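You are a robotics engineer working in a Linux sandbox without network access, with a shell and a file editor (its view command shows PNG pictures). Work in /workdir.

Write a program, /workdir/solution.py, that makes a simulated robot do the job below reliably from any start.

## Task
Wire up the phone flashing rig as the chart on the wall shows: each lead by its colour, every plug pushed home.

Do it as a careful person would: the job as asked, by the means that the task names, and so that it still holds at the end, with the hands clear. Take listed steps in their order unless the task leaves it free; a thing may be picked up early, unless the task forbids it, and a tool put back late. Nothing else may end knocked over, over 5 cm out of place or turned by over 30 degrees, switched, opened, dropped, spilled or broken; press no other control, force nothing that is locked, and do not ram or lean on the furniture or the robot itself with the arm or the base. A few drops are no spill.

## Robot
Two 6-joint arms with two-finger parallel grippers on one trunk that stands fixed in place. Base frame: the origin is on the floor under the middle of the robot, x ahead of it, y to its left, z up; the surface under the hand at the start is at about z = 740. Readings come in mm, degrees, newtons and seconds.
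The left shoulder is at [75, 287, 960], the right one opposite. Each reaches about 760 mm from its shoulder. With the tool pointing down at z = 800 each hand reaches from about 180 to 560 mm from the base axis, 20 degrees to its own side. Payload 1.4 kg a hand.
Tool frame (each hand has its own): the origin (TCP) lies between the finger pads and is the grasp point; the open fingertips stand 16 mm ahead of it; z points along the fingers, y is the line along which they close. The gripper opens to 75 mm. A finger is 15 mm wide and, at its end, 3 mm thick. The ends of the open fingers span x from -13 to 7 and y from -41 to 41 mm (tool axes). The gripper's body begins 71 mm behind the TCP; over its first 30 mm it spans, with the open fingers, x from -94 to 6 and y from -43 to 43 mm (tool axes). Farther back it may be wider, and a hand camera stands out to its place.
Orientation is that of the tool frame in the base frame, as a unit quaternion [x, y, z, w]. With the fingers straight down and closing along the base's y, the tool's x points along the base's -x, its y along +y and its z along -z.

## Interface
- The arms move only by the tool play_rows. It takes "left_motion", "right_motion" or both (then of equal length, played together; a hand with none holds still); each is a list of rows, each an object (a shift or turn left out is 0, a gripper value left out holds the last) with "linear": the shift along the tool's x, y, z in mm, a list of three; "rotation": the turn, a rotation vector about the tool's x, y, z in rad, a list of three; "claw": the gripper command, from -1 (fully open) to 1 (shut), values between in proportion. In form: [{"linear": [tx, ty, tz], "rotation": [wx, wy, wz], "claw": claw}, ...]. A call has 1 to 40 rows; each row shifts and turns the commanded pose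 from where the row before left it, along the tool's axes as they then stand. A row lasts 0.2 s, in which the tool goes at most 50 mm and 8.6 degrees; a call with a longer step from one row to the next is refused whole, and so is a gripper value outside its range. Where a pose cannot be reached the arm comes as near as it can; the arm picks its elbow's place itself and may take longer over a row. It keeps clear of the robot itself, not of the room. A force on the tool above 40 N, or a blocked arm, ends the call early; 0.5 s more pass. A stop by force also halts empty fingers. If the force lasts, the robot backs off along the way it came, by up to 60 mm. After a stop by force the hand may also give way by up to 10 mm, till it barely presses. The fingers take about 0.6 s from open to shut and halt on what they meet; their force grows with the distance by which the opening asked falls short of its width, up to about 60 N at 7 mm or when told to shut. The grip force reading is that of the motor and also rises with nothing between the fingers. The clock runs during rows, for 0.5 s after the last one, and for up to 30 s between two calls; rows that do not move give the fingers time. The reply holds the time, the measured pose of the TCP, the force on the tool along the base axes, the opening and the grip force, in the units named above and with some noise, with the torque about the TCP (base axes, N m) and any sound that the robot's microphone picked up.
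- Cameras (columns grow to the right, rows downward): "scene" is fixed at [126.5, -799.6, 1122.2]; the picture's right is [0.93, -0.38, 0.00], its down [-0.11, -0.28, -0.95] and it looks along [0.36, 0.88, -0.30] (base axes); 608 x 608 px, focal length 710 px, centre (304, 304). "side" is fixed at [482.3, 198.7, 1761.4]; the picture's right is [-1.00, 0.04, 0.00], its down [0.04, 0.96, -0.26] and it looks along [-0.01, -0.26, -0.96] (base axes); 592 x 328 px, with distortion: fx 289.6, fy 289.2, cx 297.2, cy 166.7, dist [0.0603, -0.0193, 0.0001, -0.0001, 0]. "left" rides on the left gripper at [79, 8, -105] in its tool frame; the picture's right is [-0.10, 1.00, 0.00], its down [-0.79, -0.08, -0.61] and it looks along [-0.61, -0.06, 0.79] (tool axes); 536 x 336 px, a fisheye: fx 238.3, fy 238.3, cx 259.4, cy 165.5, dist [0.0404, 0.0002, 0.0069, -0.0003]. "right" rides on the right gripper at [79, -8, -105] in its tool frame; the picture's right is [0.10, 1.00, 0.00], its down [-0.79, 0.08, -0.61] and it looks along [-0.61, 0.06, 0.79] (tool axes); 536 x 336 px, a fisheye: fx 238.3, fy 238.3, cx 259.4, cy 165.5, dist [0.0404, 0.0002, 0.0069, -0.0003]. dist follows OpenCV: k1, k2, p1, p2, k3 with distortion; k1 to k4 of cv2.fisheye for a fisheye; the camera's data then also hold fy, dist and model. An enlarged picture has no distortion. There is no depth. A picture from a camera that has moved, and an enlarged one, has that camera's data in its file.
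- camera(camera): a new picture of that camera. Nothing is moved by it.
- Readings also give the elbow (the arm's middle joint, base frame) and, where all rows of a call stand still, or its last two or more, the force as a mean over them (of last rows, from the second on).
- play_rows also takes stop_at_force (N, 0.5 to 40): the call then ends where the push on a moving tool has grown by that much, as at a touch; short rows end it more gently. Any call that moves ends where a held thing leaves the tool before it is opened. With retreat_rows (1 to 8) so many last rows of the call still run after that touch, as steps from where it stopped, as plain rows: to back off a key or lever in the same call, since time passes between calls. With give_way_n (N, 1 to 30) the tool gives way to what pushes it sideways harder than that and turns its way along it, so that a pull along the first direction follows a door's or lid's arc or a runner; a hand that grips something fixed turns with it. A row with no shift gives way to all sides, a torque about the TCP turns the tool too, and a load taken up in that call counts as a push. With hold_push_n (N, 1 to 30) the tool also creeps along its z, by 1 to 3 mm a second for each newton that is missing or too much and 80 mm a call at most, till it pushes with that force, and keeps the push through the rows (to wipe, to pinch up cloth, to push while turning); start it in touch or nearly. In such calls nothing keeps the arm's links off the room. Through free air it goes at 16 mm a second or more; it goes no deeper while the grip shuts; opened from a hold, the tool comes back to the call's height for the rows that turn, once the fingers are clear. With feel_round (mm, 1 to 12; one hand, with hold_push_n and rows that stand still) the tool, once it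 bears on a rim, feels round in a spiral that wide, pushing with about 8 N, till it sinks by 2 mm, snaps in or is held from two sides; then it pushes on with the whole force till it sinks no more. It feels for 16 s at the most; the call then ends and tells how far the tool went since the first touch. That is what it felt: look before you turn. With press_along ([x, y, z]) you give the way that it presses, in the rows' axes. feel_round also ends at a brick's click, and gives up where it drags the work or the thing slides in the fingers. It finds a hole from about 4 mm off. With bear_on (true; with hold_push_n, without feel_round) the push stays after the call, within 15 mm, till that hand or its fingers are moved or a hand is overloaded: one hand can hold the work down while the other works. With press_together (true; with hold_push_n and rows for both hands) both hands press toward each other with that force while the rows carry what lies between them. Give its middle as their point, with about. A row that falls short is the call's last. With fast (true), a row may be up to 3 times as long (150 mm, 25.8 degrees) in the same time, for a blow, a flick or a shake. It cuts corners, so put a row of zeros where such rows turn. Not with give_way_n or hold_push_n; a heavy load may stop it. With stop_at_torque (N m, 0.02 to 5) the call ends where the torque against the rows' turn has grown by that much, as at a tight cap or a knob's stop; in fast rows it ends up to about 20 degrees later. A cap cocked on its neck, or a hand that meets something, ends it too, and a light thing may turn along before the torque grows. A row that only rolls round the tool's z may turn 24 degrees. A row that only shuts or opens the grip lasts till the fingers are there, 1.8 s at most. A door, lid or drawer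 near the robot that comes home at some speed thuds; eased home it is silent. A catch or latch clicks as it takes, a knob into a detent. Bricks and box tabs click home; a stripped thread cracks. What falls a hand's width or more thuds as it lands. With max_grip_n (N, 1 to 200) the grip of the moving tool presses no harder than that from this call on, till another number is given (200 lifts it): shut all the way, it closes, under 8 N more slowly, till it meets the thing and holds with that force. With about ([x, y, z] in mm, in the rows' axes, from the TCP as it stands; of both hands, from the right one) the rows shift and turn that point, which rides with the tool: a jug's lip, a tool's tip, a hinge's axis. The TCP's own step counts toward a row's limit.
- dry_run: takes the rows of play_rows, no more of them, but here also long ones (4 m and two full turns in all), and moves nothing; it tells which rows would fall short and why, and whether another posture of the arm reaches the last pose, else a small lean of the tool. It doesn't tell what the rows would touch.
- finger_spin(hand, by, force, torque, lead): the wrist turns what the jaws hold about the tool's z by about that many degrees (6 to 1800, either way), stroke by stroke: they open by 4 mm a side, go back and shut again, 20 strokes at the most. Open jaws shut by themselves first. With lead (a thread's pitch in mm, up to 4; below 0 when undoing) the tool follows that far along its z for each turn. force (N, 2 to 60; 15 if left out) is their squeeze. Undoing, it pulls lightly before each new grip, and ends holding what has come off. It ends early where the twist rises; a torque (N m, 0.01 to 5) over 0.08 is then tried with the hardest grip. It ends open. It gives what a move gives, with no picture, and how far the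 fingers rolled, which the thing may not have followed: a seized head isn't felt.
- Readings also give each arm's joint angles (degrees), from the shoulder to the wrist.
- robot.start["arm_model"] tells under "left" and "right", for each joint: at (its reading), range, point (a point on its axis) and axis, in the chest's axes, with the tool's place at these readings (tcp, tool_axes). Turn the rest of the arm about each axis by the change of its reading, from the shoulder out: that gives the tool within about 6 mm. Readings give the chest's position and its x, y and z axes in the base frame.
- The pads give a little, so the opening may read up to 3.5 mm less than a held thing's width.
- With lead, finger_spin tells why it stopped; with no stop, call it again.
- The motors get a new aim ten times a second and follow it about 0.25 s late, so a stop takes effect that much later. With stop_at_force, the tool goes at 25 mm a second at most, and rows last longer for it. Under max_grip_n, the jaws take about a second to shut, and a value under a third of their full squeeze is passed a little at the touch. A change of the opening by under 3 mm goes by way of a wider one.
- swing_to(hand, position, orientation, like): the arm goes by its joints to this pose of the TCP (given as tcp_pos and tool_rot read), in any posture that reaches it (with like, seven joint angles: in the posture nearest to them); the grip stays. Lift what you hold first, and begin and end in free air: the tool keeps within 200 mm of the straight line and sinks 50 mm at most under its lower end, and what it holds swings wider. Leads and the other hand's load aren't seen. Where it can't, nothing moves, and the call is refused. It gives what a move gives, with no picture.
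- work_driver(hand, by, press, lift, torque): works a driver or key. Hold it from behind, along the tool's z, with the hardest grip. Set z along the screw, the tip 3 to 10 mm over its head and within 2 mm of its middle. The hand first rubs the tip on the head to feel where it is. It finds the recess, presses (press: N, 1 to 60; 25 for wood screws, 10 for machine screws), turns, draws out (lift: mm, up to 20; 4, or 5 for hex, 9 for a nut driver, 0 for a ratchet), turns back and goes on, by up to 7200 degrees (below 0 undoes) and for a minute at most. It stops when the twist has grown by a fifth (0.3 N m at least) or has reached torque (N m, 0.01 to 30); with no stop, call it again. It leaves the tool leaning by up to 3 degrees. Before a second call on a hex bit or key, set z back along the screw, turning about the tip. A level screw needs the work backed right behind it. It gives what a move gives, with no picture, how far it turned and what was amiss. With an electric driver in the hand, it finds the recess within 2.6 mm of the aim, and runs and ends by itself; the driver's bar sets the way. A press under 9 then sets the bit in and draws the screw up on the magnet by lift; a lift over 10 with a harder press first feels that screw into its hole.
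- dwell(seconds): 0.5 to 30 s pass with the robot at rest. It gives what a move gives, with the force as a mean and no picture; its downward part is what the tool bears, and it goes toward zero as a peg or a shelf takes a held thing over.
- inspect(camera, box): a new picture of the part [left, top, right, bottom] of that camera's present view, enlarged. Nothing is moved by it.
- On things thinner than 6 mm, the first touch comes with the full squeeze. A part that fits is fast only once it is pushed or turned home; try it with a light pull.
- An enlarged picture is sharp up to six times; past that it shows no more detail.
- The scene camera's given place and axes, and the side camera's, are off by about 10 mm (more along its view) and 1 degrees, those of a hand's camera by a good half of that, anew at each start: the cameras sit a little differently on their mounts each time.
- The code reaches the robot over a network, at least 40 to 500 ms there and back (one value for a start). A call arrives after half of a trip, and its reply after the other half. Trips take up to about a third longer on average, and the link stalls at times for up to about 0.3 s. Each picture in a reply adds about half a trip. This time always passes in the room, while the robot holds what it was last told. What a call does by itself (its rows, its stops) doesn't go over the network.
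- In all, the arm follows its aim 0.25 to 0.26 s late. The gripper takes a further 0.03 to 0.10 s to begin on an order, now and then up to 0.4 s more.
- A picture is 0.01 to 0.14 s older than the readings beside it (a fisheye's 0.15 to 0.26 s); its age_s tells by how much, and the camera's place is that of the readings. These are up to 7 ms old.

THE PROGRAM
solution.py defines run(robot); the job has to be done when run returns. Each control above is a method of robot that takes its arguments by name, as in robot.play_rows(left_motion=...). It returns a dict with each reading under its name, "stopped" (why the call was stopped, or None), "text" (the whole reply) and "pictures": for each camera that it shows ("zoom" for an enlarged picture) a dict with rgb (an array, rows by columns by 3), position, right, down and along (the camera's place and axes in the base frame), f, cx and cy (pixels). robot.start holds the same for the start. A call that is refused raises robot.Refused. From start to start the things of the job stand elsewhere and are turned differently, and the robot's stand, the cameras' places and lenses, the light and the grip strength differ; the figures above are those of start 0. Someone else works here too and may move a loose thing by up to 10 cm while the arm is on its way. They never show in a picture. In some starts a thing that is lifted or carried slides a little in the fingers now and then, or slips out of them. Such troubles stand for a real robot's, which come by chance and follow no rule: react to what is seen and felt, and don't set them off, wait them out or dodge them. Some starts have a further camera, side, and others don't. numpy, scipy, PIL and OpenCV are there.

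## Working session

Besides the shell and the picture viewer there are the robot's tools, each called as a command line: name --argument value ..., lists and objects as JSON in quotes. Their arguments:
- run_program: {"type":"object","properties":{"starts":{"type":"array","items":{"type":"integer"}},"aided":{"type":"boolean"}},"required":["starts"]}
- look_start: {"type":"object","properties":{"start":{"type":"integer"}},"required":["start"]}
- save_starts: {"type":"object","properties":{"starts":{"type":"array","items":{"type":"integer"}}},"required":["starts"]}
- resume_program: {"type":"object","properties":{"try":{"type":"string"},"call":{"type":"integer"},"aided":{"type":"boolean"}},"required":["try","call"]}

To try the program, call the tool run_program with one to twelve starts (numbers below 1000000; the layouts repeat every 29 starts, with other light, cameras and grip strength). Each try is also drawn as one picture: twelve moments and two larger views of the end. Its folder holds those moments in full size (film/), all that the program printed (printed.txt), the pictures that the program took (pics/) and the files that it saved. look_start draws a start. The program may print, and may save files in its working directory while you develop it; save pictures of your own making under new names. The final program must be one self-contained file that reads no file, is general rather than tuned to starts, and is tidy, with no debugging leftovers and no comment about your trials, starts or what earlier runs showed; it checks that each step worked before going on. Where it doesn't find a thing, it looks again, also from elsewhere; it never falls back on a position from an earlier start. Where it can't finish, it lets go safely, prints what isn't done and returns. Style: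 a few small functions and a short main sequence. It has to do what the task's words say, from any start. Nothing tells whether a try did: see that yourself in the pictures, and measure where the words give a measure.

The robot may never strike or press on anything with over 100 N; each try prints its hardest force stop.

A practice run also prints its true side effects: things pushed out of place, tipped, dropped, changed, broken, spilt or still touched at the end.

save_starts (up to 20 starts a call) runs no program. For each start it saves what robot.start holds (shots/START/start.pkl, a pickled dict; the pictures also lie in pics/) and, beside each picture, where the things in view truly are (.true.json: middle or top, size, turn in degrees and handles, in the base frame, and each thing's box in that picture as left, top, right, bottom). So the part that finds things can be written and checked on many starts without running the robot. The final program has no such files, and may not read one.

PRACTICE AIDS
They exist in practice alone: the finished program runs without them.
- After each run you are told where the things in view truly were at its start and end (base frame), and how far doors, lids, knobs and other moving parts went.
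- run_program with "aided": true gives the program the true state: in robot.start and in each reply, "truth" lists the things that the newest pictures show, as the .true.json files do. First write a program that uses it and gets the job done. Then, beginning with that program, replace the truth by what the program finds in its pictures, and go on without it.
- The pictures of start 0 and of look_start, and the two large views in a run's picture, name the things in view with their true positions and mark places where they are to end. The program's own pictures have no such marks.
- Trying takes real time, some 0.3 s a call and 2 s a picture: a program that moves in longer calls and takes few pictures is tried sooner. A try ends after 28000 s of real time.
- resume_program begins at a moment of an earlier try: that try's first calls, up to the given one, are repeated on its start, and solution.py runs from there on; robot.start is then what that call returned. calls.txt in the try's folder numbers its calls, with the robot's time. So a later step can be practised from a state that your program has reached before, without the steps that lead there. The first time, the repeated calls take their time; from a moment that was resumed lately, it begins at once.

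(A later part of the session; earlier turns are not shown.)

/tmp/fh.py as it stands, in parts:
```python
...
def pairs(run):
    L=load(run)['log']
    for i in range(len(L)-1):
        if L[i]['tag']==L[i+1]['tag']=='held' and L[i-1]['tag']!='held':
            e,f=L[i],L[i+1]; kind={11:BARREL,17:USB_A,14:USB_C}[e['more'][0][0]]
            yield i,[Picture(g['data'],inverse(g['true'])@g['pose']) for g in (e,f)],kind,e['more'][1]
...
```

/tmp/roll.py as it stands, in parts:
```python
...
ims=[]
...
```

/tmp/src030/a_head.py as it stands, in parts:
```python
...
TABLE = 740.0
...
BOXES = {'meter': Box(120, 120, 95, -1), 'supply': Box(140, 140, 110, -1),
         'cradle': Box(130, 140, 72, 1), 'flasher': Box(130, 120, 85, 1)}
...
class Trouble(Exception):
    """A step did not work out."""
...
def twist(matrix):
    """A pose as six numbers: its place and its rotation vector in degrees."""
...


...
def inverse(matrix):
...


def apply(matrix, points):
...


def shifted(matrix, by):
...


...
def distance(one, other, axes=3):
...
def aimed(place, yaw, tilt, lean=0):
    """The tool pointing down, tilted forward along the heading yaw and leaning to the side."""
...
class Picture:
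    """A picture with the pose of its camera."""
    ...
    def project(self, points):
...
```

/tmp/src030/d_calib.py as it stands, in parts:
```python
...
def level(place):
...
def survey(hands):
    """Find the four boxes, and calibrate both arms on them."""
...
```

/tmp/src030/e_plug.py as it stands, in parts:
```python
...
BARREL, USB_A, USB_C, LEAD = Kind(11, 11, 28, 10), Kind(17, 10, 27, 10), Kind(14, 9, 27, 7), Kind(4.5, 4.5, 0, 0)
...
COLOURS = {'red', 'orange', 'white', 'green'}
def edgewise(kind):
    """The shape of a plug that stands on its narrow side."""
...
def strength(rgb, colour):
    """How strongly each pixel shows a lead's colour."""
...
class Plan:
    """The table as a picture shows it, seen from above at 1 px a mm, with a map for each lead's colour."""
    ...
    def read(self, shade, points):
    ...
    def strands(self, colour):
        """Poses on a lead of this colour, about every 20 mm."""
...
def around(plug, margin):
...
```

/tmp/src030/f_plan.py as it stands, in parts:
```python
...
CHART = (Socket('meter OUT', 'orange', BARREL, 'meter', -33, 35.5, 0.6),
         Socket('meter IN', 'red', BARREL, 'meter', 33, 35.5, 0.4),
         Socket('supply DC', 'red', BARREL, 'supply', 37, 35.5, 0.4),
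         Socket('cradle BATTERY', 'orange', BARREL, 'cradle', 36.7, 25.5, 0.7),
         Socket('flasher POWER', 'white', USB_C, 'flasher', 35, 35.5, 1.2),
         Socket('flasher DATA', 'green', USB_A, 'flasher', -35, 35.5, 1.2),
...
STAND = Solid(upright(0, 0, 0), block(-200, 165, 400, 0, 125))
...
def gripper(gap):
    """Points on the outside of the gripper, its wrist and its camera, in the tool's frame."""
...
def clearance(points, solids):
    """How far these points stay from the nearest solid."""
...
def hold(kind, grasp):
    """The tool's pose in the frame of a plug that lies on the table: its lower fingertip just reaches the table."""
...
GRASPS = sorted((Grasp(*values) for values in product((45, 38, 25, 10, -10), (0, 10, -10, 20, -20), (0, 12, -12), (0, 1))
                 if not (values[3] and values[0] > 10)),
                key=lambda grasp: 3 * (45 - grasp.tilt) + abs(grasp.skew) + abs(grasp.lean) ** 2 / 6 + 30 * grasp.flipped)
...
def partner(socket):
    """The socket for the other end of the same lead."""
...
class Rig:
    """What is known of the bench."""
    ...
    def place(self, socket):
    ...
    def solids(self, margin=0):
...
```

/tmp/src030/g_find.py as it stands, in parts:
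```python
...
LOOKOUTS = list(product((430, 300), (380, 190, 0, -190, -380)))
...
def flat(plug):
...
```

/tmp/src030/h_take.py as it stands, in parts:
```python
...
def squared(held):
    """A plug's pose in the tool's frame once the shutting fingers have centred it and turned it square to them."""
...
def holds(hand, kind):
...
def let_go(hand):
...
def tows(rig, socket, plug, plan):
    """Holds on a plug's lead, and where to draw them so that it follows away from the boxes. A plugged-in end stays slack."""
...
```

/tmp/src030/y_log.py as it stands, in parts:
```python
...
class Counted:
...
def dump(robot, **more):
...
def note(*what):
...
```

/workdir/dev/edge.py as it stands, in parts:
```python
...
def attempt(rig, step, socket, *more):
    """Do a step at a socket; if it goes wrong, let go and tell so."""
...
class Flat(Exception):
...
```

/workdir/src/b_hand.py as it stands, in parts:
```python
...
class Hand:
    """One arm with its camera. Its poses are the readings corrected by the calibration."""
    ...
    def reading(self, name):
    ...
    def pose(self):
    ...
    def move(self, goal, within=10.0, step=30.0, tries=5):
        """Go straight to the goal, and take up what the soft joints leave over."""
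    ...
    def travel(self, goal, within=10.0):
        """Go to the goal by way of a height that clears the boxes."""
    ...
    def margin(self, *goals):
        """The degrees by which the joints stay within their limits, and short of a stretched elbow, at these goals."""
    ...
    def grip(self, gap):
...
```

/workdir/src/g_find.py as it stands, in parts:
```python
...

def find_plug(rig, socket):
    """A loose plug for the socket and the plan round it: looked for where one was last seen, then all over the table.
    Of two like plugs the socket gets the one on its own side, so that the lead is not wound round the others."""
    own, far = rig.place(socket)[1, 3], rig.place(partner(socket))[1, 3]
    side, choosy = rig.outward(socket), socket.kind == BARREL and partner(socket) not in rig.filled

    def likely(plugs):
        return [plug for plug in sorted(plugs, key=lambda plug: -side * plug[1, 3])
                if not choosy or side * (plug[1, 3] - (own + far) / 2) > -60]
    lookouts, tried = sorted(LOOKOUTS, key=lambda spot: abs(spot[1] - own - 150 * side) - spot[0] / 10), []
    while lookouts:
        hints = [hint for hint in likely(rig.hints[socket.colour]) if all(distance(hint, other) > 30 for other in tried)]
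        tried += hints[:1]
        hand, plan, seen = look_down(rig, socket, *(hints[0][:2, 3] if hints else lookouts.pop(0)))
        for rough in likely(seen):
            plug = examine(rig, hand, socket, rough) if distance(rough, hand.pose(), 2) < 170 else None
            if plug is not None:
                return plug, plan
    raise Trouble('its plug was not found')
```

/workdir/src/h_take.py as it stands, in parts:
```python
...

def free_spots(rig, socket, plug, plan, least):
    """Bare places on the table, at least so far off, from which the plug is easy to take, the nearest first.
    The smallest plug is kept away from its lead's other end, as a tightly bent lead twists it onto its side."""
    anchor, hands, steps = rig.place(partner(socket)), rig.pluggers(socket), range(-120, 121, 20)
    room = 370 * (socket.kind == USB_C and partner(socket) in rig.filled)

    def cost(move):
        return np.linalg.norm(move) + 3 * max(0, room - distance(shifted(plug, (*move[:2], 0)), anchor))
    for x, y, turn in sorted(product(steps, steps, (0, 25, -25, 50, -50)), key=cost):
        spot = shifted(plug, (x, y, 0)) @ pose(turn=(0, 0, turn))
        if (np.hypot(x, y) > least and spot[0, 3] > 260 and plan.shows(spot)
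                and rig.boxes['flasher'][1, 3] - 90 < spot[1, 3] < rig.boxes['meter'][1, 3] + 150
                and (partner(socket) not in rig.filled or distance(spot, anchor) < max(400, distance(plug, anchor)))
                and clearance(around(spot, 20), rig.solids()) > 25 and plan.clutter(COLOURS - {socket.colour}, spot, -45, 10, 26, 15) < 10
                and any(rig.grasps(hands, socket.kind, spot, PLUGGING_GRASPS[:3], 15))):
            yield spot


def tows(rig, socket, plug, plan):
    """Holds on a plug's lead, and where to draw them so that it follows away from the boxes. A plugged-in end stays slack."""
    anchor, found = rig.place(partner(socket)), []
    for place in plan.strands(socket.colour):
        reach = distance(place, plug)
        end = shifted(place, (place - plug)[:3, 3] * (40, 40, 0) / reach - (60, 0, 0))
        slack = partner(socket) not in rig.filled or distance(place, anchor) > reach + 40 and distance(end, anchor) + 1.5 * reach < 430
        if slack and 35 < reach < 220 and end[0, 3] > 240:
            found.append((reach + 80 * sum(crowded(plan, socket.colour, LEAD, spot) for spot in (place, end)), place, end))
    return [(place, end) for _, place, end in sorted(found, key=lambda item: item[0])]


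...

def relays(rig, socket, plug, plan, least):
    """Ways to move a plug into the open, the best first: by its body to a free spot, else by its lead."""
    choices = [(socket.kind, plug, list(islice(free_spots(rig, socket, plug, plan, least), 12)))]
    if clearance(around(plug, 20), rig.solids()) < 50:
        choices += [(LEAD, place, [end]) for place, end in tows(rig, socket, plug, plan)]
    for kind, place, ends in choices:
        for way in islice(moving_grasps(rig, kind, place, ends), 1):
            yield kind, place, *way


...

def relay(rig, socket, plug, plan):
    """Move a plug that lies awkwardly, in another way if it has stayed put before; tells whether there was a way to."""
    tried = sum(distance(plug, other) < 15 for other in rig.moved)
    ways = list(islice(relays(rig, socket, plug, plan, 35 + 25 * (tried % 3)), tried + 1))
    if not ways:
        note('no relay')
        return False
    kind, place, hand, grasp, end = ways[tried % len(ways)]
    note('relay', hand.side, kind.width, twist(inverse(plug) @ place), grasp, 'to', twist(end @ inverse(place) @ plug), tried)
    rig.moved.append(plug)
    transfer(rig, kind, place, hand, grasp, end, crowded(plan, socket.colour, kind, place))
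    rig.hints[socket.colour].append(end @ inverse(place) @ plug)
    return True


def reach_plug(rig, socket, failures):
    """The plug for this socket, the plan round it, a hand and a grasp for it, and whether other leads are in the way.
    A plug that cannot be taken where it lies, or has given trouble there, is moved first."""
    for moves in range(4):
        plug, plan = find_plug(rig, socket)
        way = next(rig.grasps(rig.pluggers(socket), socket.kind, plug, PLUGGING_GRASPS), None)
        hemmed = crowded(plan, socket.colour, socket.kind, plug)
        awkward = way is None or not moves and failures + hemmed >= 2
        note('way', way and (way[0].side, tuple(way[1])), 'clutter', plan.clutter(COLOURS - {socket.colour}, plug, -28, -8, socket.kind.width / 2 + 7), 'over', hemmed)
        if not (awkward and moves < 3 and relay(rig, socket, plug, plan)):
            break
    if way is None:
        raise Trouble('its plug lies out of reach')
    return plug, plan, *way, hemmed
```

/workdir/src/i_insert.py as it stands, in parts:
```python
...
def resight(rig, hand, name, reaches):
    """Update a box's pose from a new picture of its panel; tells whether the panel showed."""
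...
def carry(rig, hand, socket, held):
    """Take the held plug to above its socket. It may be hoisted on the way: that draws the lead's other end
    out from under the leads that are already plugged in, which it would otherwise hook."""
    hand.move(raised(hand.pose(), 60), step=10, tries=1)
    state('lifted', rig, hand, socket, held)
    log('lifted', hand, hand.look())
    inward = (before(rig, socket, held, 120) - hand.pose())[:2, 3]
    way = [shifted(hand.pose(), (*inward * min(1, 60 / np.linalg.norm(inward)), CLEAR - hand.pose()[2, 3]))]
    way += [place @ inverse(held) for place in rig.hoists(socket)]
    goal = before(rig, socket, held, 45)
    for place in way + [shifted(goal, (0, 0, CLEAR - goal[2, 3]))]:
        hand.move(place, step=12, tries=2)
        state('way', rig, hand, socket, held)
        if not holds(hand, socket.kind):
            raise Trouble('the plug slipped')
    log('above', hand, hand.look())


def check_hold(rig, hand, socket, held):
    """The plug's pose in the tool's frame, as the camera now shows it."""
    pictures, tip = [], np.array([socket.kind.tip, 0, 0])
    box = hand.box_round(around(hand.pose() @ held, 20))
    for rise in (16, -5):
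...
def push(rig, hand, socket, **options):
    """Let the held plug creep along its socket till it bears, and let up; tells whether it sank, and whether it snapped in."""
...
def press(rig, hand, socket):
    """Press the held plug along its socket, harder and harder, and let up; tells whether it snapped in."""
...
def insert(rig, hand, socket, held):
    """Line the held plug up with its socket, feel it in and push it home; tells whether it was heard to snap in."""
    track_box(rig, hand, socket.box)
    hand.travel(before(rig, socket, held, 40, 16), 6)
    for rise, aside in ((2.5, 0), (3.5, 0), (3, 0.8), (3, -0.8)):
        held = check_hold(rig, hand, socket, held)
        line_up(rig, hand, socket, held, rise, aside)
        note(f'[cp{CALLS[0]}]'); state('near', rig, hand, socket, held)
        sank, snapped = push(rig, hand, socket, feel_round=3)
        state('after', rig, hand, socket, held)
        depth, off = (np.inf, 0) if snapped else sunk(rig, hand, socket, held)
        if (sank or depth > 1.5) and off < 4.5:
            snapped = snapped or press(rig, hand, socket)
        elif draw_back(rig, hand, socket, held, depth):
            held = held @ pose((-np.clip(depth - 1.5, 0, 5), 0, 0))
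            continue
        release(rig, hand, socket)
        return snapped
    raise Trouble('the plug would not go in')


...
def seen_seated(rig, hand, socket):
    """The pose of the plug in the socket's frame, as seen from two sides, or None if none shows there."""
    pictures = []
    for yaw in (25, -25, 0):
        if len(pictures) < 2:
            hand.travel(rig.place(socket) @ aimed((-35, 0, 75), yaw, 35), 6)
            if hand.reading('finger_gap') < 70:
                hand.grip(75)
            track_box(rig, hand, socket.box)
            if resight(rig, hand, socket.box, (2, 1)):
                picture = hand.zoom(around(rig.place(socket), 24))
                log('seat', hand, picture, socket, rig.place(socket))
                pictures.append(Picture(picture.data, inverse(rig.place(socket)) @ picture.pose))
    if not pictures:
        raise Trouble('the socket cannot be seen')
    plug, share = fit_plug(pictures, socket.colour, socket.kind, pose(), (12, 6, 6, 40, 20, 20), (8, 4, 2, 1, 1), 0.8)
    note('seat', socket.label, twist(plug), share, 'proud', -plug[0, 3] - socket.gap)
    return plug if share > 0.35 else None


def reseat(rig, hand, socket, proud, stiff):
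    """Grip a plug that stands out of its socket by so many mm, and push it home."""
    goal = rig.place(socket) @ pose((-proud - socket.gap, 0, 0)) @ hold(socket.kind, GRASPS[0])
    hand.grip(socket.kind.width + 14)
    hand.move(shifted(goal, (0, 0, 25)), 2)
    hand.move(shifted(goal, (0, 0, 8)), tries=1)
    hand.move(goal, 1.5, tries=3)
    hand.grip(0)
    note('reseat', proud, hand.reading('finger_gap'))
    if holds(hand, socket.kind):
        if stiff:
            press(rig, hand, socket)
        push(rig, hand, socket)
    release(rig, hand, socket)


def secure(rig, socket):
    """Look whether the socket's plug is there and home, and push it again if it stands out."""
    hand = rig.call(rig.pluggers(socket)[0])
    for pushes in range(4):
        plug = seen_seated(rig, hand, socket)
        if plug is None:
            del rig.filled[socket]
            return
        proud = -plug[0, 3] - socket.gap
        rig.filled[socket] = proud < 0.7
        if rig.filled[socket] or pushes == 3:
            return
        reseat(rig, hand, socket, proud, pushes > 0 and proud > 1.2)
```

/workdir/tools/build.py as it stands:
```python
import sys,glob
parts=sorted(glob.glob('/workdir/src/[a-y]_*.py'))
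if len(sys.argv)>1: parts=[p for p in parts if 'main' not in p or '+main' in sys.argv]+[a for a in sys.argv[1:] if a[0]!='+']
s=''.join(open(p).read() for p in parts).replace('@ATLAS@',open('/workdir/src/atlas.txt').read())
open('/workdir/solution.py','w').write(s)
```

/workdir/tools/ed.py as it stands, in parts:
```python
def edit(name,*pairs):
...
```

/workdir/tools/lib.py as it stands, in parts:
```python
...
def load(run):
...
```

```bash
cd /workdir && sed -n '/===== supply DC/,$p' runs/033_start115/notes.txt | grep -E "=====|TROUBLE|relay|examine|way [N(]|over\]|above|lifted" | cut -c1-200 | head -70; python3 tools/pick.py 3 400 033_115:61,62,63,88,90,91
```

```text
===== supply DC t=280.2 real=662 cpu=71
[57 examine] examine right [(0.94, 11)] [ 436.2 -123.8  745.9   -0.3   -0.2  -86. ]
way ('left', (45, 0, 0, 0)) clutter 28 over True
lifted [ -59.2 -240.2   18.4   -0.     1.1  -84.7] [-0.5, 0.4, -0.9] [-0.01, -0.03, -0.03] 9.7
[62 lifted] way [ -83.7 -188.6  107.6    0.4    0.6  -84.5] [1.3, -1.6, -0.7] [-0.01, -0.01, -0.01] 9.6
[63 above] panel [-0.2 -0.4  0.3  0.   0.1 -0. ] (71, 78, 108)
===== cradle BATTERY t=398.1 real=975 cpu=79
[73 examine] examine right [(0.89, 11)] [ 376.7 -189.2  745.7   -0.1    0.4  -79. ]
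way ('left', (45, 0, 0, 0)) clutter 0 over False
lifted [-117.4 -133.7   30.2    0.2    0.7  -78. ] [-0.8, 0.1, -0.8] [-0.04, -0.01, 0.0] 9.6
[77 lifted] way [-132.5  -78.7  117.7    0.5   -0.3  -77.8] [2.6, -3.7, -0.1] [-0.03, -0.06, 0.02] 9.6
[78 above] panel [-1.3 -3.7  0.6 -0.7  0.7  0.1] (54, 61, 74)
===== flasher POWER t=497.3 real=1179 cpu=84
[89 examine] examine left [(0.5, 14), (0.8, 17), (0.2, 14)] [363.8 287.3 744.8  -0.2  -0.   86.6]
[97 examine] examine left [(0.62, 14), (0.95, 17), (-0.07, 14)] [363.3 288.8 745.7   0.9   0.8  86.5]
[99 examine] examine left [(0.61, 14), (0.89, 17), (0.14, 14)] [366.5 287.9 744.3   0.   -0.2  86.9]
[101 examine] examine left [(0.3, 14), (0.75, 17), (0.16, 14)] [361.2 283.7 745.3   1.1   0.9  86.6]
[103 examine] examine left [(0.27, 14), (0.76, 17), (0.09, 14)] [365.9 284.7 744.   -0.1   0.2  86.8]
TROUBLE its plug was not found
===== flasher POWER t=572.5 real=1301 cpu=94
[106 examine] examine left [(0.5, 14), (0.8, 17), (0.19, 14)] [364.1 286.7 745.   -0.1  -0.   86.7]
[114 examine] examine left [(0.61, 14), (0.91, 17), (0.29, 14)] [362.6 290.4 746.9  -0.1  -0.6  86.2]
[116 examine] examine left [(0.6, 14), (0.89, 17), (0.15, 14)] [366.2 287.5 744.2   0.1  -0.3  86.9]
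[118 examine] examine left [(0.29, 14), (0.71, 17), (0.17, 14)] [362.1 286.  745.7   0.6   0.6  86.6]
[120 examine] examine left [(0.26, 14), (0.76, 17), (0.17, 14)] [365.3 284.3 744.2  -0.1   0.1  86.9]
TROUBLE its plug was not found
===== flasher POWER t=639.4 real=1401 cpu=104
[123 examine] examine left [(0.5, 14), (0.8, 17), (0.19, 14)] [364.2 286.7 745.1  -0.1  -0.   86.7]
[131 examine] examine left [(0.61, 14), (0.92, 17), (-0.07, 14)] [363.5 289.7 745.7   0.9   0.8  86.5]
[133 examine] examine left [(0.61, 14), (0.89, 17), (0.13, 14)] [366.1 287.7 744.3   0.   -0.3  86.9]
[135 examine] examine left [(0.3, 14), (0.72, 17), (0.16, 14)] [361.7 285.7 745.9   0.7   0.8  86.6]
[137 examine] examine left [(0.44, 14), (0.76, 17), (0.17, 14)] [365.5 284.4 744.2  -0.1   0.1  86.7]
TROUBLE its plug was not found
===== flasher DATA t=704.5 real=1491 cpu=111
[139 examine] examine right [(0.51, 14), (0.81, 17), (0.22, 17)] [ 237.9 -216.8  745.6   -0.3   -1.5  -95.3]
way None clutter 32 over True
relay left 17 [ 0.  0.  0.  0.  0. -0.] Grasp(tilt=25, skew=0, lean=0, flipped=0) to [ 317.9 -216.8  745.6    0.     0.   -45.4] 0
[143 examine] examine right [(0.48, 14), (0.84, 17), (-0.08, 17)] [ 318.3 -222.9  744.6    1.     0.2  -54.2]
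way ('right', (45, 0, 0, 0)) clutter 0 over False
lifted [-180.7   85.9   22.5   -0.5    0.1  -54.3] [0.0, 0.3, -0.3] [0.0, -0.04, 0.03] 15.9
[147 lifted] way [-161.4   30.4  104.    -0.4    0.5  -54.6] [2.7, 1.9, -0.3] [-0.06, 0.02, 0.0] 15.9
[148 above] panel [ 0.1  1.1  0.1 -0.3 -0.1  0.1] (168, 181, 185)
===== cradle PHONE t=828.8 real=1712 cpu=124
[158 examine] examine right [(0.89, 14), (0.5, 14)] [ 268.1 -125.5  744.    -0.8   -0.8  101.3]
way ('right', (45, 0, 0, 0)) clutter 54 over True
lifted [-229.6   -6.9   -6.9    2.3    0.7  103.2] [0.2, 0.1, -2.0] [0.05, -0.02, 0.01] 12.2
[163 lifted] way [-174.6   21.3   76.6    1.9    0.2  103.1] [-1.4, -1.4, -0.2] [0.07, -0.02, 0.03] 12.2
[164 above] panel [-1.8  4.6 -5.2  0.7  2.5 -0.7] (67, 69, 74)
===== supply USB t=912.0 real=1872 cpu=130
[173 examine] examine left [(0.23, 14), (0.8, 17), (0.25, 17)] [364.3 288.  745.   -0.1   0.   86.8]
way ('right', (45, 0, 0, 0)) clutter 0 over True
lifted [-134.7  255.6    5.3   -0.7    1.8   87.1] [0.3, 0.0, -1.6] [0.06, 0.01, -0.01] 15.8
[178 lifted] way [-140.5  199.1  106.    -0.6    1.    87.1] [1.8, 2.6, -0.2] [0.01, -0.02, -0.04] 15.8
[179 above] panel [ 4.2  1.1  1.3  0.6 -0.6 -1.6] (86, 96, 108)
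===== check flasher DATA t=1125.6 real=2317 cpu=143
===== check cradle PHONE t=1173.2 real=2401 cpu=147
===== check cradle BATTERY t=1208.3 real=2469 cpu=149
===== check supply USB t=1252.3 real=2546 cpu=153
===== check supply DC t=1270.2 real=2573 cpu=156
===== check meter OUT t=1314.3 real=2643 cpu=159
===== check meter IN t=1358.0 real=2705 cpu=163
===== flasher POWER t=1401.8 real=2771 cpu=167
[294 examine] examine left [(0.76, 14), (0.56, 14)] [469.5 113.1 743.6  -0.1  -0.1 120.2]
way None clutter 0 over False
no relay
TROUBLE its plug lies out of reach
===== flasher POWER t=1448.9 real=2828 cpu=172
[305 examine] examine left [] None
TROUBLE its plug was not found
===== flasher POWER t=1517.0 real=2905 cpu=177
```

View /workdir/view/p.png

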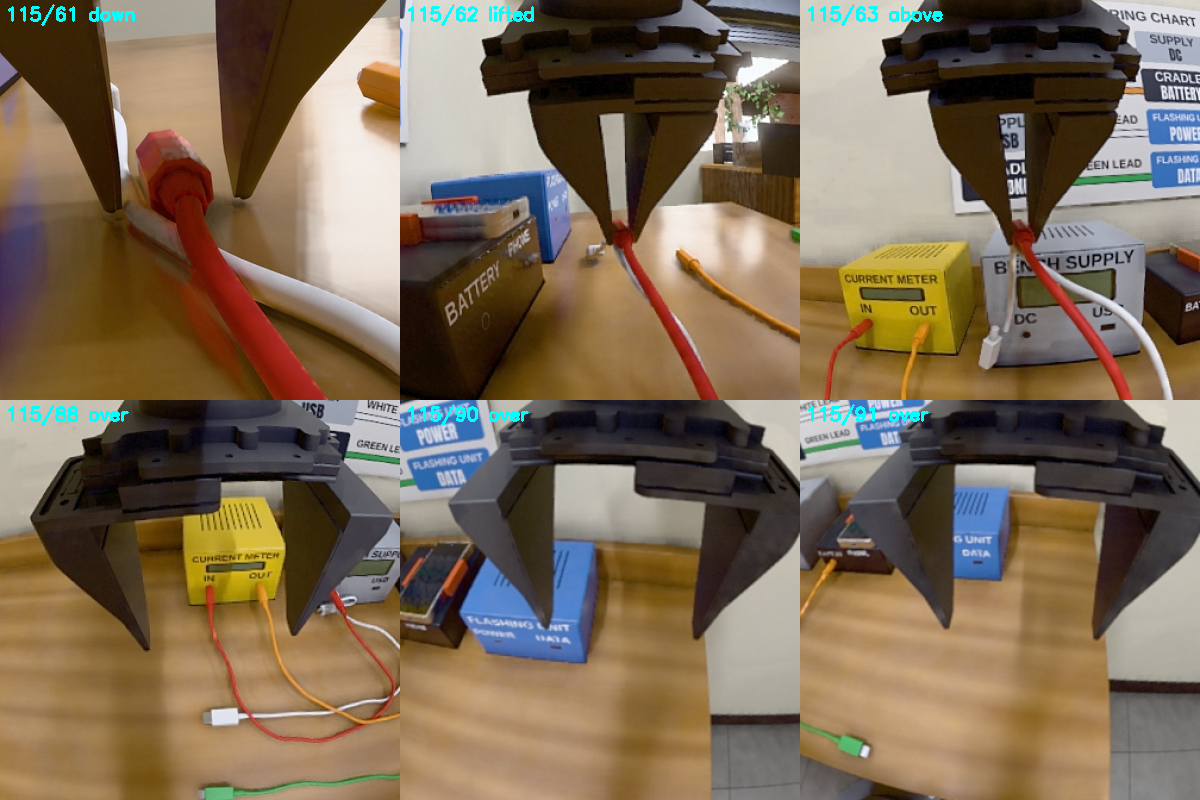

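```bash
cd /workdir && cat tools/lib.py; python3 tools/build.py; ls runs | cut -d_ -f1 | sort | uniq -c | tail -16; nproc; free -g | head -2
```

```text
import glob,pickle,sys,json
sys.path.insert(0,'/workdir/tools')
exec(''.join(open(p).read() for p in sorted(glob.glob('/workdir/src/[a-y]_*.py'))).replace('@ATLAS@',open('/workdir/src/atlas.txt').read()))
from tile import tile
from truth import truth
np.set_printoptions(precision=1,suppress=True,linewidth=200)
NAMES={'current meter':'meter','bench supply':'supply','phone cradle':'cradle','flashing unit':'flasher'}
def true_box(start,name):
    t=[t for t in truth(start%29) if NAMES.get(t['name'])==name]
    return upright(*t[0]['centre'][:2],t[0]['yaw']+90)@pose((-BOXES[name].depth/2,0,0)) if t else None

def load(run):
    run=[r for r in sorted(glob.glob('/workdir/runs/*')) if r.endswith(run) or r.endswith(run.replace('_','_start'))][-1]
    L=pickle.load(open(f'{run}/log.pkl','rb'))
    for e in L['log']:
        if e['data']['rgb'].ndim<3: e['data']['rgb']=cv2.imdecode(e['data']['rgb'],1)[...,::-1].copy()
    return L
     12 021
     12 022
      3 023
     12 024
      9 025
     12 026
      6 027
      6 028
      6 029
     12 030
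      6 031
      8 032
      8 033
2
               total        used        free      shared  buff/cache   available
Mem:               3           0           3           0           0           3
```

```bash
cd /workdir && cat > tools/pairs.py <<'EOF'
import sys; sys.path.insert(0,'/workdir/tools')
from lib import *
import os
out=[]
for d in sorted(glob.glob('/workdir/runs/0[23][0-9]_*')):
    if not os.path.exists(d+'/log.pkl'): continue
    try: L=pickle.load(open(d+'/log.pkl','rb'))
    except Exception as e: continue
    log=L['log']; lab=None
    for i,e in enumerate(log):
        if e['tag']=='low': lab=e['more'][0]
        if e['tag']=='lifted' and i+1<len(log) and log[i+1]['tag']=='above' and lab:
            ims=[]
            for f in (e,log[i+1]):
                rgb=f['data']['rgb']
                rgb=cv2.imdecode(rgb,1)[...,::-1] if rgb.ndim<3 else rgb
                p=Picture(dict(f['data'],rgb=rgb),inverse(f['true'])@f['pose'])
                c=np.int32(p.project(np.array([0,0,10.])))
                ims.append(rgb[c[1]-70:c[1]+50,c[0]-60:c[0]+60].copy())
            out.append((os.path.basename(d).replace('start',''),i,lab,e['gap'],ims))
pickle.dump(out,open('/tmp/pairs.pkl','wb')); print(len(out))
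EOF
time python3 tools/pairs.py
```

```text
542
real	0m17.805s
user	0m6.093s
sys	0m3.134s
```

```bash
cd /workdir && cat > tools/pairs2.py <<'EOF'
import sys; sys.path.insert(0,'/workdir/tools')
from lib import *
P=pickle.load(open('/tmp/pairs.pkl','rb'))
col={s.label:s.colour for s in CHART}
rows=[]
for run,i,lab,gap,ims in P:
    if gap<5: continue
    maps={}
    for c in COLOURS-{col[lab]}:
        ms=[]
        for im in ims:
            wood=np.median(im[:40].reshape(-1,3),axis=0)
            ms.append(strength(im,c)/ (np.percentile(im[...,0],70)+10.))
        maps[c]=np.min(ms,axis=0)
    sc={c:np.sort(m[50:95,35:85].ravel())[-40] for c,m in maps.items()}
    rows.append((sc,run,i,lab,ims))
tiles=[]
for c in ('white','green','red','orange'):
    R=sorted([r for r in rows if c in r[0]],key=lambda r:-r[0][c])
    print(c,[round(float(r[0][c]),2) for r in R[:14]],np.median([r[0][c] for r in R]))
    for r in R[:10]:
        im=np.concatenate([x[::-1,::-1,::-1] for x in r[4]],0).copy()
        cv2.putText(im,f'{r[1]}/{r[2]}',(0,12),0,.42,(255,255,0),1);cv2.putText(im,f'{r[0][c]:.2f}',(0,132),0,.5,(255,255,0),1)
        tiles.append(im)
cv2.imwrite('view/p.png',np.concatenate([np.concatenate(tiles[i:i+10],1) for i in range(0,40,10)]))
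EOF
python3 tools/pairs2.py
```

```text
white [1.07, 1.04, 1.03, 0.99, 0.99, 0.99, 0.99, 0.99, 0.98, 0.98, 0.98, 0.98, 0.97, 0.96] 0.6878612716763006
green [0.12, 0.08, 0.03, 0.02, 0.02, 0.01, 0.01, 0.0, 0.0, 0.0, 0.0, 0.0, 0.0, 0.0] 0.0
red [0.16, 0.15, 0.15, 0.15, 0.14, 0.14, 0.14, 0.14, 0.14, 0.14, 0.14, 0.14, 0.14, 0.13] 0.03921628937007874
orange [1.34, 1.32, 1.27, 1.22, 1.2, 1.17, 1.16, 1.16, 1.15, 1.14, 1.14, 1.12, 1.12, 1.12] 0.4919983417661767
```

View /workdir/view/p.png

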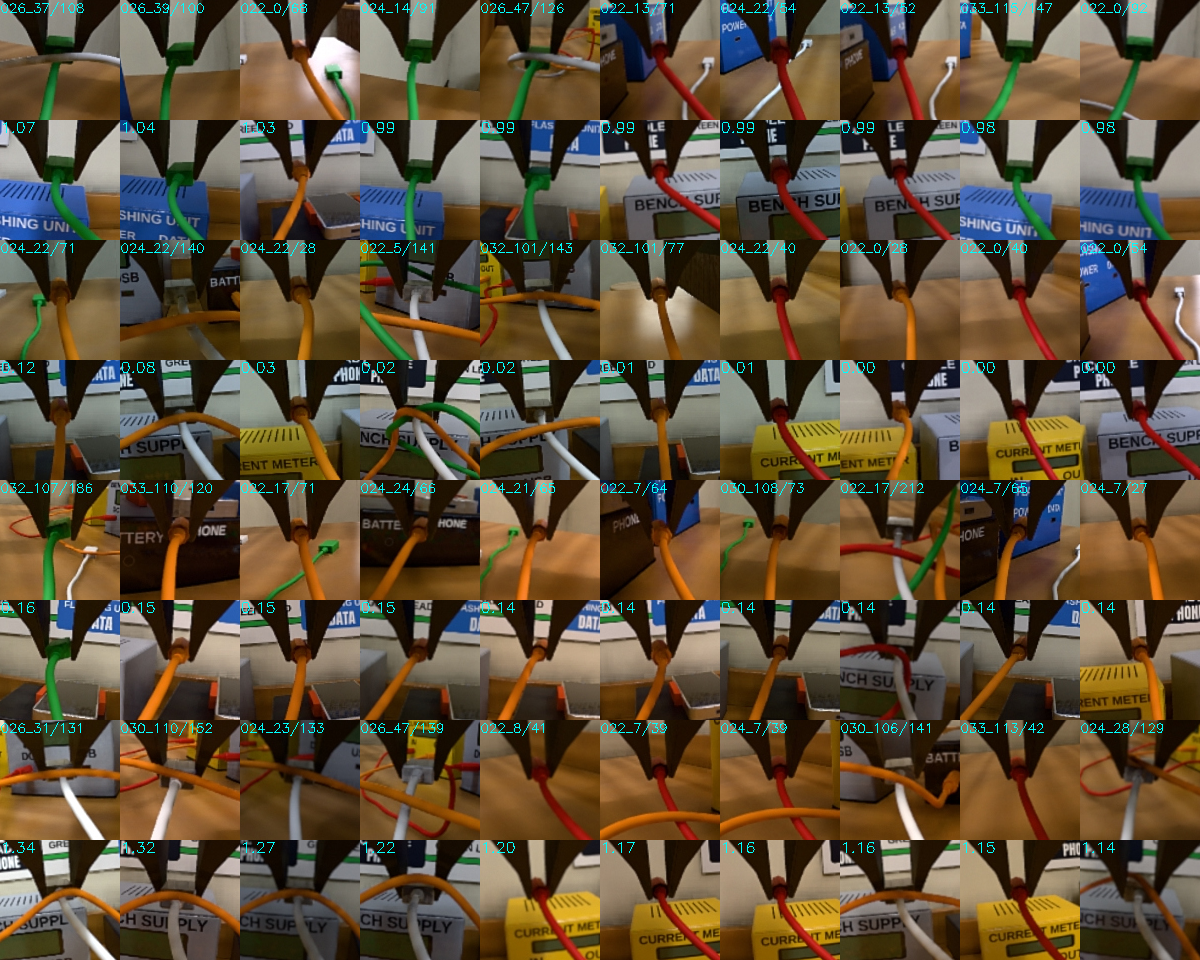

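```bash
cd /workdir && cat > /tmp/r115.py <<'EOF'
import sys; sys.path.insert(0,'/workdir/tools')
from lib import *
D=load('033_115'); L=D['log']
class R: start=D['start']
hands=Hand(R,'left'),Hand(R,'right')
for h,(m,o) in zip(hands,D['cal']): h.mount,h.offsets=m,o
sock=CHART[4]; i=294
plug=flat(L[i]['more'][1])
boxes={k:level([e for e in L[:i] if e['tag'] in('panel','sight') and e['more'][0]==k and e['more'][1] is not None][-1]['more'][1]) for k in BOXES}
rig=Rig(hands,boxes); rig.filled={s:True for s in CHART if s!=sock}
ims=[]
for j in [88,[k for k in range(i) if L[k]['tag']=='over'][-1],96]:
    o=L[j]
    pic=Picture(o['data'],o['pose']); plan=Plan(pic,rig.solids(6),(400,pic.pose[1,3]),(220,220))
    im=np.uint8(255*(plan.rgb[...,::-1]/255.)**.7*(.6+.4*plan.seen[...,None])).copy()
    px=lambda p:tuple(np.int32(p[:2,3]-plan.corner).tolist())
    for p in plan.strands(sock.colour): cv2.circle(im,px(p),2,(255,0,255),-1)
    cv2.circle(im,px(plug),4,(255,0,0),1)
    print(j,o['tag'],o['pose'][:3,3],[(twist(a)[:2],twist(b)[:2]) for a,b in tows(rig,sock,plug,plan)], clearance(around(plug,20),rig.solids()))
    ims.append(im.transpose(1,0,2)[::-1,::-1])
print(rig.place(partner(sock))[:3,3])
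print([(k,e['pose'][:2,3].round(),[twist(p)[[0,1,5]] for p in e['more'][0]['white']]) for k,e in enumerate(L[:104]) if e['tag']=='over' and k>80])
cv2.imwrite('/workdir/view/p.png',np.concatenate(ims,1))
EOF
python3 /tmp/r115.py
```

```text
88 over [ 279.3  296.3 1051.1] [] -4.226220377444633
293 over [ 336.4   38.5 1043.1] [] -4.226220377444633
96 over [ 346.1  206.2 1048.8] [] -4.226220377444633
[498.3  38.7 775.5]
[(87, array([ 352., -240.]), []), (88, array([279., 296.]), [array([364.4, 286.7,  84. ])]), (90, array([ 343., -384.]), []), (91, array([ 218., -385.]), []), (92, array([ 342., -193.]), []), (93, array([ 219., -193.]), []), (94, array([334.,  38.]), []), (95, array([217.,  -4.]), []), (96, array([346., 206.]), [array([363.4, 289.7,  84. ])]), (98, array([222., 205.]), [array([366.4, 288. ,  84. ])]), (100, array([348., 393.]), [array([362.4, 288.2,  84. ])]), (102, array([223., 394.]), [array([366.4, 285.5,  84. ])])]
```

View /workdir/view/p.png

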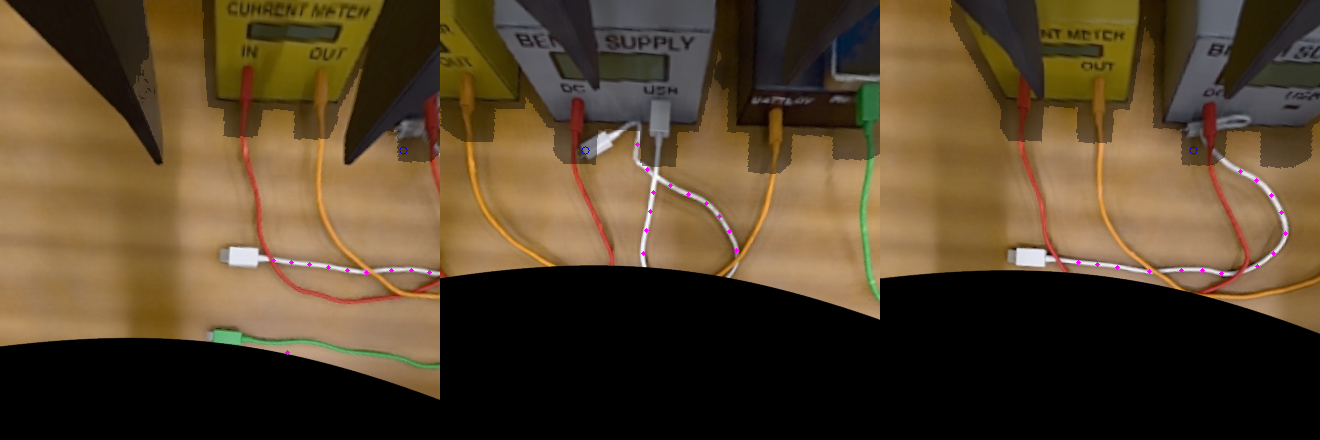

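```bash
cd /workdir && cat > tools/seats.py <<'EOF'
import sys,glob,re,numpy as np
np.set_printoptions(precision=1,suppress=True,linewidth=200)
rows=[]
for b in sys.argv[1].split(','):
  for f in sorted(glob.glob(f'/workdir/runs/{b}_*')):
    for m in re.finditer(r'seat (\w+ \w+) \[([^\]]*)\] ([\d.]+) proud (-?[\d.]+)',open(f+'/notes.txt').read()):
        rows.append((f.split('/')[-1],m[1],np.array(m[2].split(),float),float(m[3]),float(m[4])))
for lab in sorted({r[1] for r in rows}):
    A=np.array([np.r_[r[4],r[2][1:],r[3]*10] for r in rows if r[1]==lab and r[3]>.55 and r[4]<.7])
    print(lab,len(A),'med',np.median(A,0),'sd',A.std(0))
for r in rows:
    if r[3]>.3 and r[4]<.7 and (np.hypot(*r[2][1:3])>1.5 or np.hypot(*r[2][4:])>4 or r[3]<.75): print(*r)
EOF
python3 tools/seats.py 030,032,033
```

```text
cradle BATTERY 32 med [ 0.3  0.   0.8  1.3 -0.4 -0.2  8.9] sd [0.2 0.2 0.1 7.9 1.4 1.6 0.1]
cradle PHONE 29 med [ 0.1  0.   0.7 -1.6 -2.   0.9  8.8] sd [0.3 0.2 0.1 1.3 1.3 2.8 0.1]
flasher DATA 32 med [-0.1  0.2  0.5 -0.5 -0.4  0.1  8.1] sd [0.2 0.2 0.1 0.7 1.2 1.6 0.4]
flasher POWER 26 med [ 0.1  0.1  0.6 -0.8 -2.2  0.   8.9] sd [0.2 0.1 0.1 1.1 0.8 0.7 0.1]
meter IN 33 med [ 0.3  0.   0.4 -4.3 -0.5 -0.4  9. ] sd [0.2 0.1 0.2 3.4 1.  0.7 0.2]
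meter OUT 30 med [ 0.1  0.1  0.4  6.2 -0.3  0.1  8.6] sd [0.2 0.1 0.1 8.5 1.  1.4 0.3]
supply DC 32 med [ 0.2  0.1  0.6  2.3 -0.1 -0.3  9. ] sd [0.2 0.2 0.1 6.7 1.  1.1 0.1]
supply USB 27 med [ 0.3  0.2  0.8 -0.1  2.  -1.3  8.9] sd [0.2 0.2 0.7 1.4 2.2 2.9 0.4]
030_start103 cradle PHONE [-2.2  0.2  0.6 -0.5 -4.1 -0.2] 0.89 0.33
030_start105 cradle PHONE [-2.2  0.1  0.5 -0.9 -4.9 -0.4] 0.89 0.3
030_start106 cradle PHONE [-2.6  0.3  0.8 -2.1 -3.3 -5. ] 0.88 0.68
032_start103 cradle BATTERY [ -0.9  -0.2   1.2 -17.4  -5.5  -0.8] 0.91 0.22
032_start108 cradle PHONE [-2.3 -0.4  0.7 -0.1 -2.2  6.5] 0.88 0.37
032_start111 supply USB [-2.  -0.2  0.8 -0.6  2.2  4.5] 0.87 0.51
033_start100 flasher DATA [-1.8  0.2  0.3 -1.7 -2.  -3.6] 0.79 0.63
033_start100 cradle PHONE [-2.5  0.2  0.8 -0.4 -0.7 -5.5] 0.86 0.58
033_start107 cradle PHONE [-2.5 -0.4  0.7 -1.9 -1.2  8.2] 0.89 0.59
033_start110 flasher DATA [-1.8  0.5  0.6 -1.5  0.4 -5.3] 0.81 0.64
033_start110 supply USB [-2.2 -0.2 -3.1  0.3 11.6 11. ] 0.67 0.68
033_start112 flasher POWER [-1.8  0.1  0.6 -1.7 -3.5 -2.3] 0.89 0.64
033_start112 cradle PHONE [-2.4 -0.4  0.6 -0.7 -2.2  6.2] 0.89 0.53
033_start113 supply USB [-2.1 -2.5 -7.   7.6 18.5 12. ] 0.4 0.56
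033_start113 cradle BATTERY [-0.9 -0.2  0.5  4.9 -2.4  3.5] 0.89 0.24
```

```bash
cd /workdir && cat tools/ed.py && cat > /tmp/e1.py <<'EOF'
import sys; sys.path.insert(0,'/workdir/tools')
from ed import *
edit('i_insert',
("""            snapped = snapped or press(rig, hand, socket)
""","""            snapped = snapped or press(rig, hand, socket)
            snapped |= push(rig, hand, socket)[1]
"""),
("""            hand.travel(rig.place(socket) @ aimed((-35, 0, 75), yaw, 35), 6)
""","""            views = [rig.place(socket) @ aimed((-35 - back, 0, 75 + back), yaw, 35) for back in range(0, 50, 8)]
            hand.travel(max(views, key=lambda view: min(18, clearance(apply(view, gripper(75)), rig.solids()))), 6)
"""),
("share > 0.35 else None","share > 0.55 else None"),
('''def reseat(rig, hand, socket, proud, stiff):
    """Grip a plug that stands out of its socket by so many mm, and push it home."""
    goal = rig.place(socket) @ pose((-proud - socket.gap, 0, 0)) @ hold(socket.kind, GRASPS[0])
    hand.grip(socket.kind.width + 14)
    hand.move(shifted(goal, (0, 0, 25)), 2)
    hand.move(shifted(goal, (0, 0, 8)), tries=1)
    hand.move(goal, 1.5, tries=3)
    hand.grip(0)
    note('reseat', proud, hand.reading('finger_gap'))
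''','''def reseat(rig, hand, socket, plug, stiff):
    """Grip a plug that stands at this pose in the socket's frame, and push it home."""
    hand.grip(socket.kind.width + 14)
    for height, within in ((40, 6), (20, 2), (8, 3), (0, 1.5)):
        hand.move(rig.place(socket) @ pose(plug[:3, 3] + (0, 0, height)) @ hold(socket.kind, GRASPS[0]), within, tries=3)
        if height > 10:
            resight(rig, hand, socket.box, (8, 3, 1))
    hand.grip(0)
    note('reseat', hand.reading('finger_gap'))
'''),
("""        rig.filled[socket] = proud < 0.7
""","""        rig.filled[socket] = proud < 0.7 and np.hypot(*plug[1:3, 3]) < 2.5
"""),
("reseat(rig, hand, socket, proud, pushes > 0 and proud > 1.2)","reseat(rig, hand, socket, plug, pushes > 0 and proud > 1.2)"),
("""    if not holds(hand, socket.kind):
        on_edge = holds(hand, edgewise(socket.kind))
        let_go(hand)
        if on_edge:
            relay(rig, socket, plug, plan)
        raise Trouble('the fingers did not shut on the plug as they should')
""","""    if not holds(hand, socket.kind):
        on_edge, twisted = holds(hand, edgewise(socket.kind)), partner(socket) in rig.filled and failures % 2 == 0
        if on_edge and not twisted:
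            roll_over(rig, hand, squared(inverse(tool)))
        let_go(hand)
        if on_edge and twisted:
            relay(rig, socket, socket.kind, plug, plan)
        raise Trouble('the fingers did not shut on the plug as they should')
"""))
edit('h_take',
('''def free_spots(''','''def roll_over(rig, hand, held):
    """Roll a plug that is held on its edge toward its flat side, just above the table."""
    points = gripper(hand.reading('finger_gap') + 14)
    for roll in (65, -65, 50, -50):
        goal = hand.pose() @ held @ pose(turn=(roll, 0, 0)) @ inverse(held)
        goal = shifted(goal, (0, 0, TABLE + 12 - apply(goal, points)[:, 2].min()))
        if hand.margin(goal) > 8 and clearance(apply(goal, points), rig.solids() + [STAND]) > 12:
            note('roll', roll, goal[2, 3] - TABLE)
            hand.move(shifted(hand.pose(), (0, 0, 30)), step=10, tries=1)
            hand.move(goal, 5, 10, 2)
            return


def free_spots('''),
('''def relays(rig, socket, plug, plan, least):
    """Ways to move a plug into the open, the best first: by its body to a free spot, else by its lead."""
    choices = [(socket.kind, plug, list(islice(free_spots(rig, socket, plug, plan, least), 12)))]
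''','''def relays(rig, socket, shape, plug, plan, least):
    """Ways to move a plug into the open, the best first: by its body to a free spot, else by its lead."""
    choices = [] if shape == LEAD else [(shape, plug, list(islice(free_spots(rig, socket, plug, plan, least), 12)))]
'''),
('''def relay(rig, socket, plug, plan):
    """Move a plug that lies awkwardly, in another way if it has stayed put before; tells whether there was a way to."""
''','''def relay(rig, socket, shape, plug, plan):
    """Move a plug that lies awkwardly, in another way if it has stayed put before; tells whether there was a way to.
    Of a hidden plug only the lead shows, which is then given as its shape."""
'''),
("relays(rig, socket, plug, plan, 35","relays(rig, socket, shape, plug, plan, 35"),
("relay(rig, socket, plug, plan)):","relay(rig, socket, socket.kind, plug, plan)):"))
edit('g_find',
("""    lookouts, tried = sorted(LOOKOUTS, key=lambda spot: abs(spot[1] - own - 150 * side) - spot[0] / 10), []
""","""    lookouts, tried, plans = sorted(LOOKOUTS, key=lambda spot: abs(spot[1] - own - 150 * side) - spot[0] / 10), [], []
"""),
("""                return plug, plan
""","""                return plug, plan
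        plans.append(plan)
    draw_out(rig, socket, plans)
"""),
('''def find_plug(''','''def draw_out(rig, socket, plans):
    """Draw on the lead where it runs up to a box or under another plug, which may hide its own."""
    plugged = [rig.place(end) for end in rig.filled if end.colour == socket.colour]
    ends = [(clearance(place[None, :3, 3], rig.solids()), place, plan) for plan in plans for place in plan.strands(socket.colour)
            if all(distance(place, other) > 100 for other in plugged)]
    for gap, place, plan in sorted(ends, key=lambda end: end[0])[:4]:
        if gap < 35 and relay(rig, socket, LEAD, place, plan):
            return


def find_plug('''))
EOF
python3 /tmp/e1.py && python3 tools/names.py && cat > /tmp/r115.py <<'EOF'
import sys; sys.path.insert(0,'/workdir/tools')
from lib import *
import lib
lib.note=print
D=load('033_115'); L=D['log']
class R: start=D['start']
hands=Hand(R,'left'),Hand(R,'right')
for h,(m,o) in zip(hands,D['cal']): h.mount,h.offsets=m,o
sock=CHART[4]; i=87
boxes={k:level([e for e in L[:i] if e['tag'] in('panel','sight') and e['more'][0]==k and e['more'][1] is not None][-1]['more'][1]) for k in BOXES}
rig=Rig(hands,boxes); rig.filled={s:True for s in CHART[:4]}
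plans=[Plan(Picture(o['data'],o['pose']),rig.solids(6),(400,o['pose'][1,3]),(220,220)) for o in L[87:104] if o['tag']=='over']
lib.transfer=lambda rig,kind,place,hand,grasp,end,hemmed: print(twist(place),twist(end),hemmed)
lib.draw_out(rig,sock,plans)
EOF
python3 /tmp/r115.py; cat dev/edge.py
```

```text
def edit(name,*pairs):
    p=f'/workdir/src/{name}.py'; s=open(p).read()
    for a,b in pairs:
        assert s.count(a)==1,(name,a,s.count(a))
        s=s.replace(a,b)
    open(p,'w').write(s)
def between(name,a,b):
    s=open(f'/workdir/src/{name}.py').read(); i=s.index(a); return s[i:s.index(b,i) if b else None]
unused: ['checkpoint', 'restore']
relay left 4.5 [-38.3   8.    0.    0.    0.  158.6] Grasp(tilt=-10, skew=0, lean=0, flipped=0) to [359.6  46.9 742.2   0.    0.   59.5] 0
[ 420.2   47.5  742.2   -0.    -0.  -141.9] [ 333.3   17.9  742.2   -0.    -0.  -141.9] False


# ---------------------------------------------------------------- the job

def free_hands(hands):
    """Open both hands and take them clear of the work."""
    for hand in hands:
        for step in (lambda: hand.grip(min(75, hand.reading('finger_gap') + 14)), lambda: rest(hand)):
            try:
                step()
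            except Trouble as trouble:
                print(trouble)


def attempt(rig, step, socket, *more):
    """Do a step at a socket; if it goes wrong, let go and tell so."""
    note('=====', socket.label if step is connect else 'check ' + socket.label, rig.hands[0].robot.clock())
    try:
        step(rig, socket, *more)
        return True
    except Trouble as trouble:
        note('TROUBLE', trouble)
        free_hands(rig.hands)
        return False




class Flat(Exception):
    pass


def stop_carry(rig, hand, socket, held):
    note('RESULT flat grip', hand.reading('finger_gap'))
    let_go(hand)
    raise Flat


def run(robot):
    global carry
    robot = Counted(robot)
    robot.limit = 1100
    hands = Hand(robot, 'left'), Hand(robot, 'right')
    try:
        rig = Rig(hands, survey(hands))
        first, second = CHART[5], CHART[6]
        attempt(rig, connect, first, 0)
        carry = stop_carry
        anchor = rig.place(first)
        for cycle in range(20):
            note('===== MAKE', second.label, robot.clock())
            try:
                for _ in range(3):
                    plug, plan = find_plug(rig, second)
                    d = distance(plug, anchor)
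                    note('dist', d, twist(plug))
                    if d < 225:
                        break
                    spots = [upright(x, y, h, plug[2, 3]) for x in range(265, 330, 15) for y in range(-300, 100, 15) for h in (70, 80, 90)]
                    spots = [p for p in spots if d - 75 < distance(p, anchor) < max(d - 45, 222) and p[1, 3] > anchor[1, 3] + 40]
                    spots.sort(key=lambda p: distance(p, plug) + abs(heading(p) - 82))
                    for way in islice(moving_grasps(rig, second.kind, plug, spots[:20]), 1):
                        note('make', way[0].side, way[1], twist(way[2]))
                        transfer(rig, second.kind, plug, *way, False)
                        rig.hints['green'].append(way[2])
                        break
                    else:
                        note('no make')
                        break
                for failures in range(5):
                    attempt(rig, connect, second, failures)
            except Flat:
                pass
            except Trouble as trouble:
                note('TROUBLE', trouble)
                free_hands(hands)
    except (Trouble, TimeoutError) as trouble:
        print(trouble)
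    finally:
        dump(robot, cal=[(h.mount, h.offsets) for h in hands])<string>:997: RuntimeWarning: invalid value encountered in divide
```

```bash
cd /workdir && cat > /tmp/e2.py <<'EOF'
import sys; sys.path.insert(0,'/workdir/tools')
from ed import *
edit('h_take',("(40, 40, 0) / reach - (60, 0, 0))","(40, 40, 0) / max(reach, 1) - (60, 0, 0))"))
s=open('/workdir/dev/edge.py').read()
s=s[:s.index('class Flat')]+'''class Flat(Exception):
    pass


def stop_carry(rig, hand, socket, held):
    note('RESULT flat grip', hand.reading('finger_gap'))
    let_go(hand)
    raise Flat


def make_edge(rig, hand, socket, held):
    points = gripper(30)
    for roll in (90, -90):
        goal = hand.pose() @ held @ pose(turn=(roll, 0, 0)) @ inverse(held)
        goal = shifted(goal, (0, 0, TABLE + 5 - apply(goal, points)[:, 2].min()))
        if hand.margin(goal) > 4 and clearance(apply(goal, points), rig.solids() + [STAND]) > 8:
            note('made', roll, goal[2, 3] - TABLE)
            hand.move(shifted(hand.pose(), (0, 0, 60)), step=10, tries=1)
            hand.move(shifted(goal, (0, 0, 40)), 5, 10, 2)
            hand.move(goal, 5, 10, 2)
            break
    let_go(hand)
    raise Flat


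def run(robot):
    global carry
    robot = Counted(robot)
    robot.limit = 900
    hands = Hand(robot, 'left'), Hand(robot, 'right')
    try:
        rig = Rig(hands, survey(hands))
        for socket in [CHART[i] for i in (5, 4, 6, 7)] * 5:
            for carry in (make_edge, stop_carry):
                try:
                    for failures in range(5):
                        attempt(rig, connect, socket, failures)
                except Flat:
                    pass
    except (Trouble, TimeoutError) as trouble:
        print(trouble)
    finally:
        dump(robot, cal=[(h.mount, h.offsets) for h in hands])
'''
open('/workdir/dev/roll.py','w').write(s)
EOF
python3 /tmp/e2.py && python3 tools/build.py dev/roll.py
```

```text
(no output)
```

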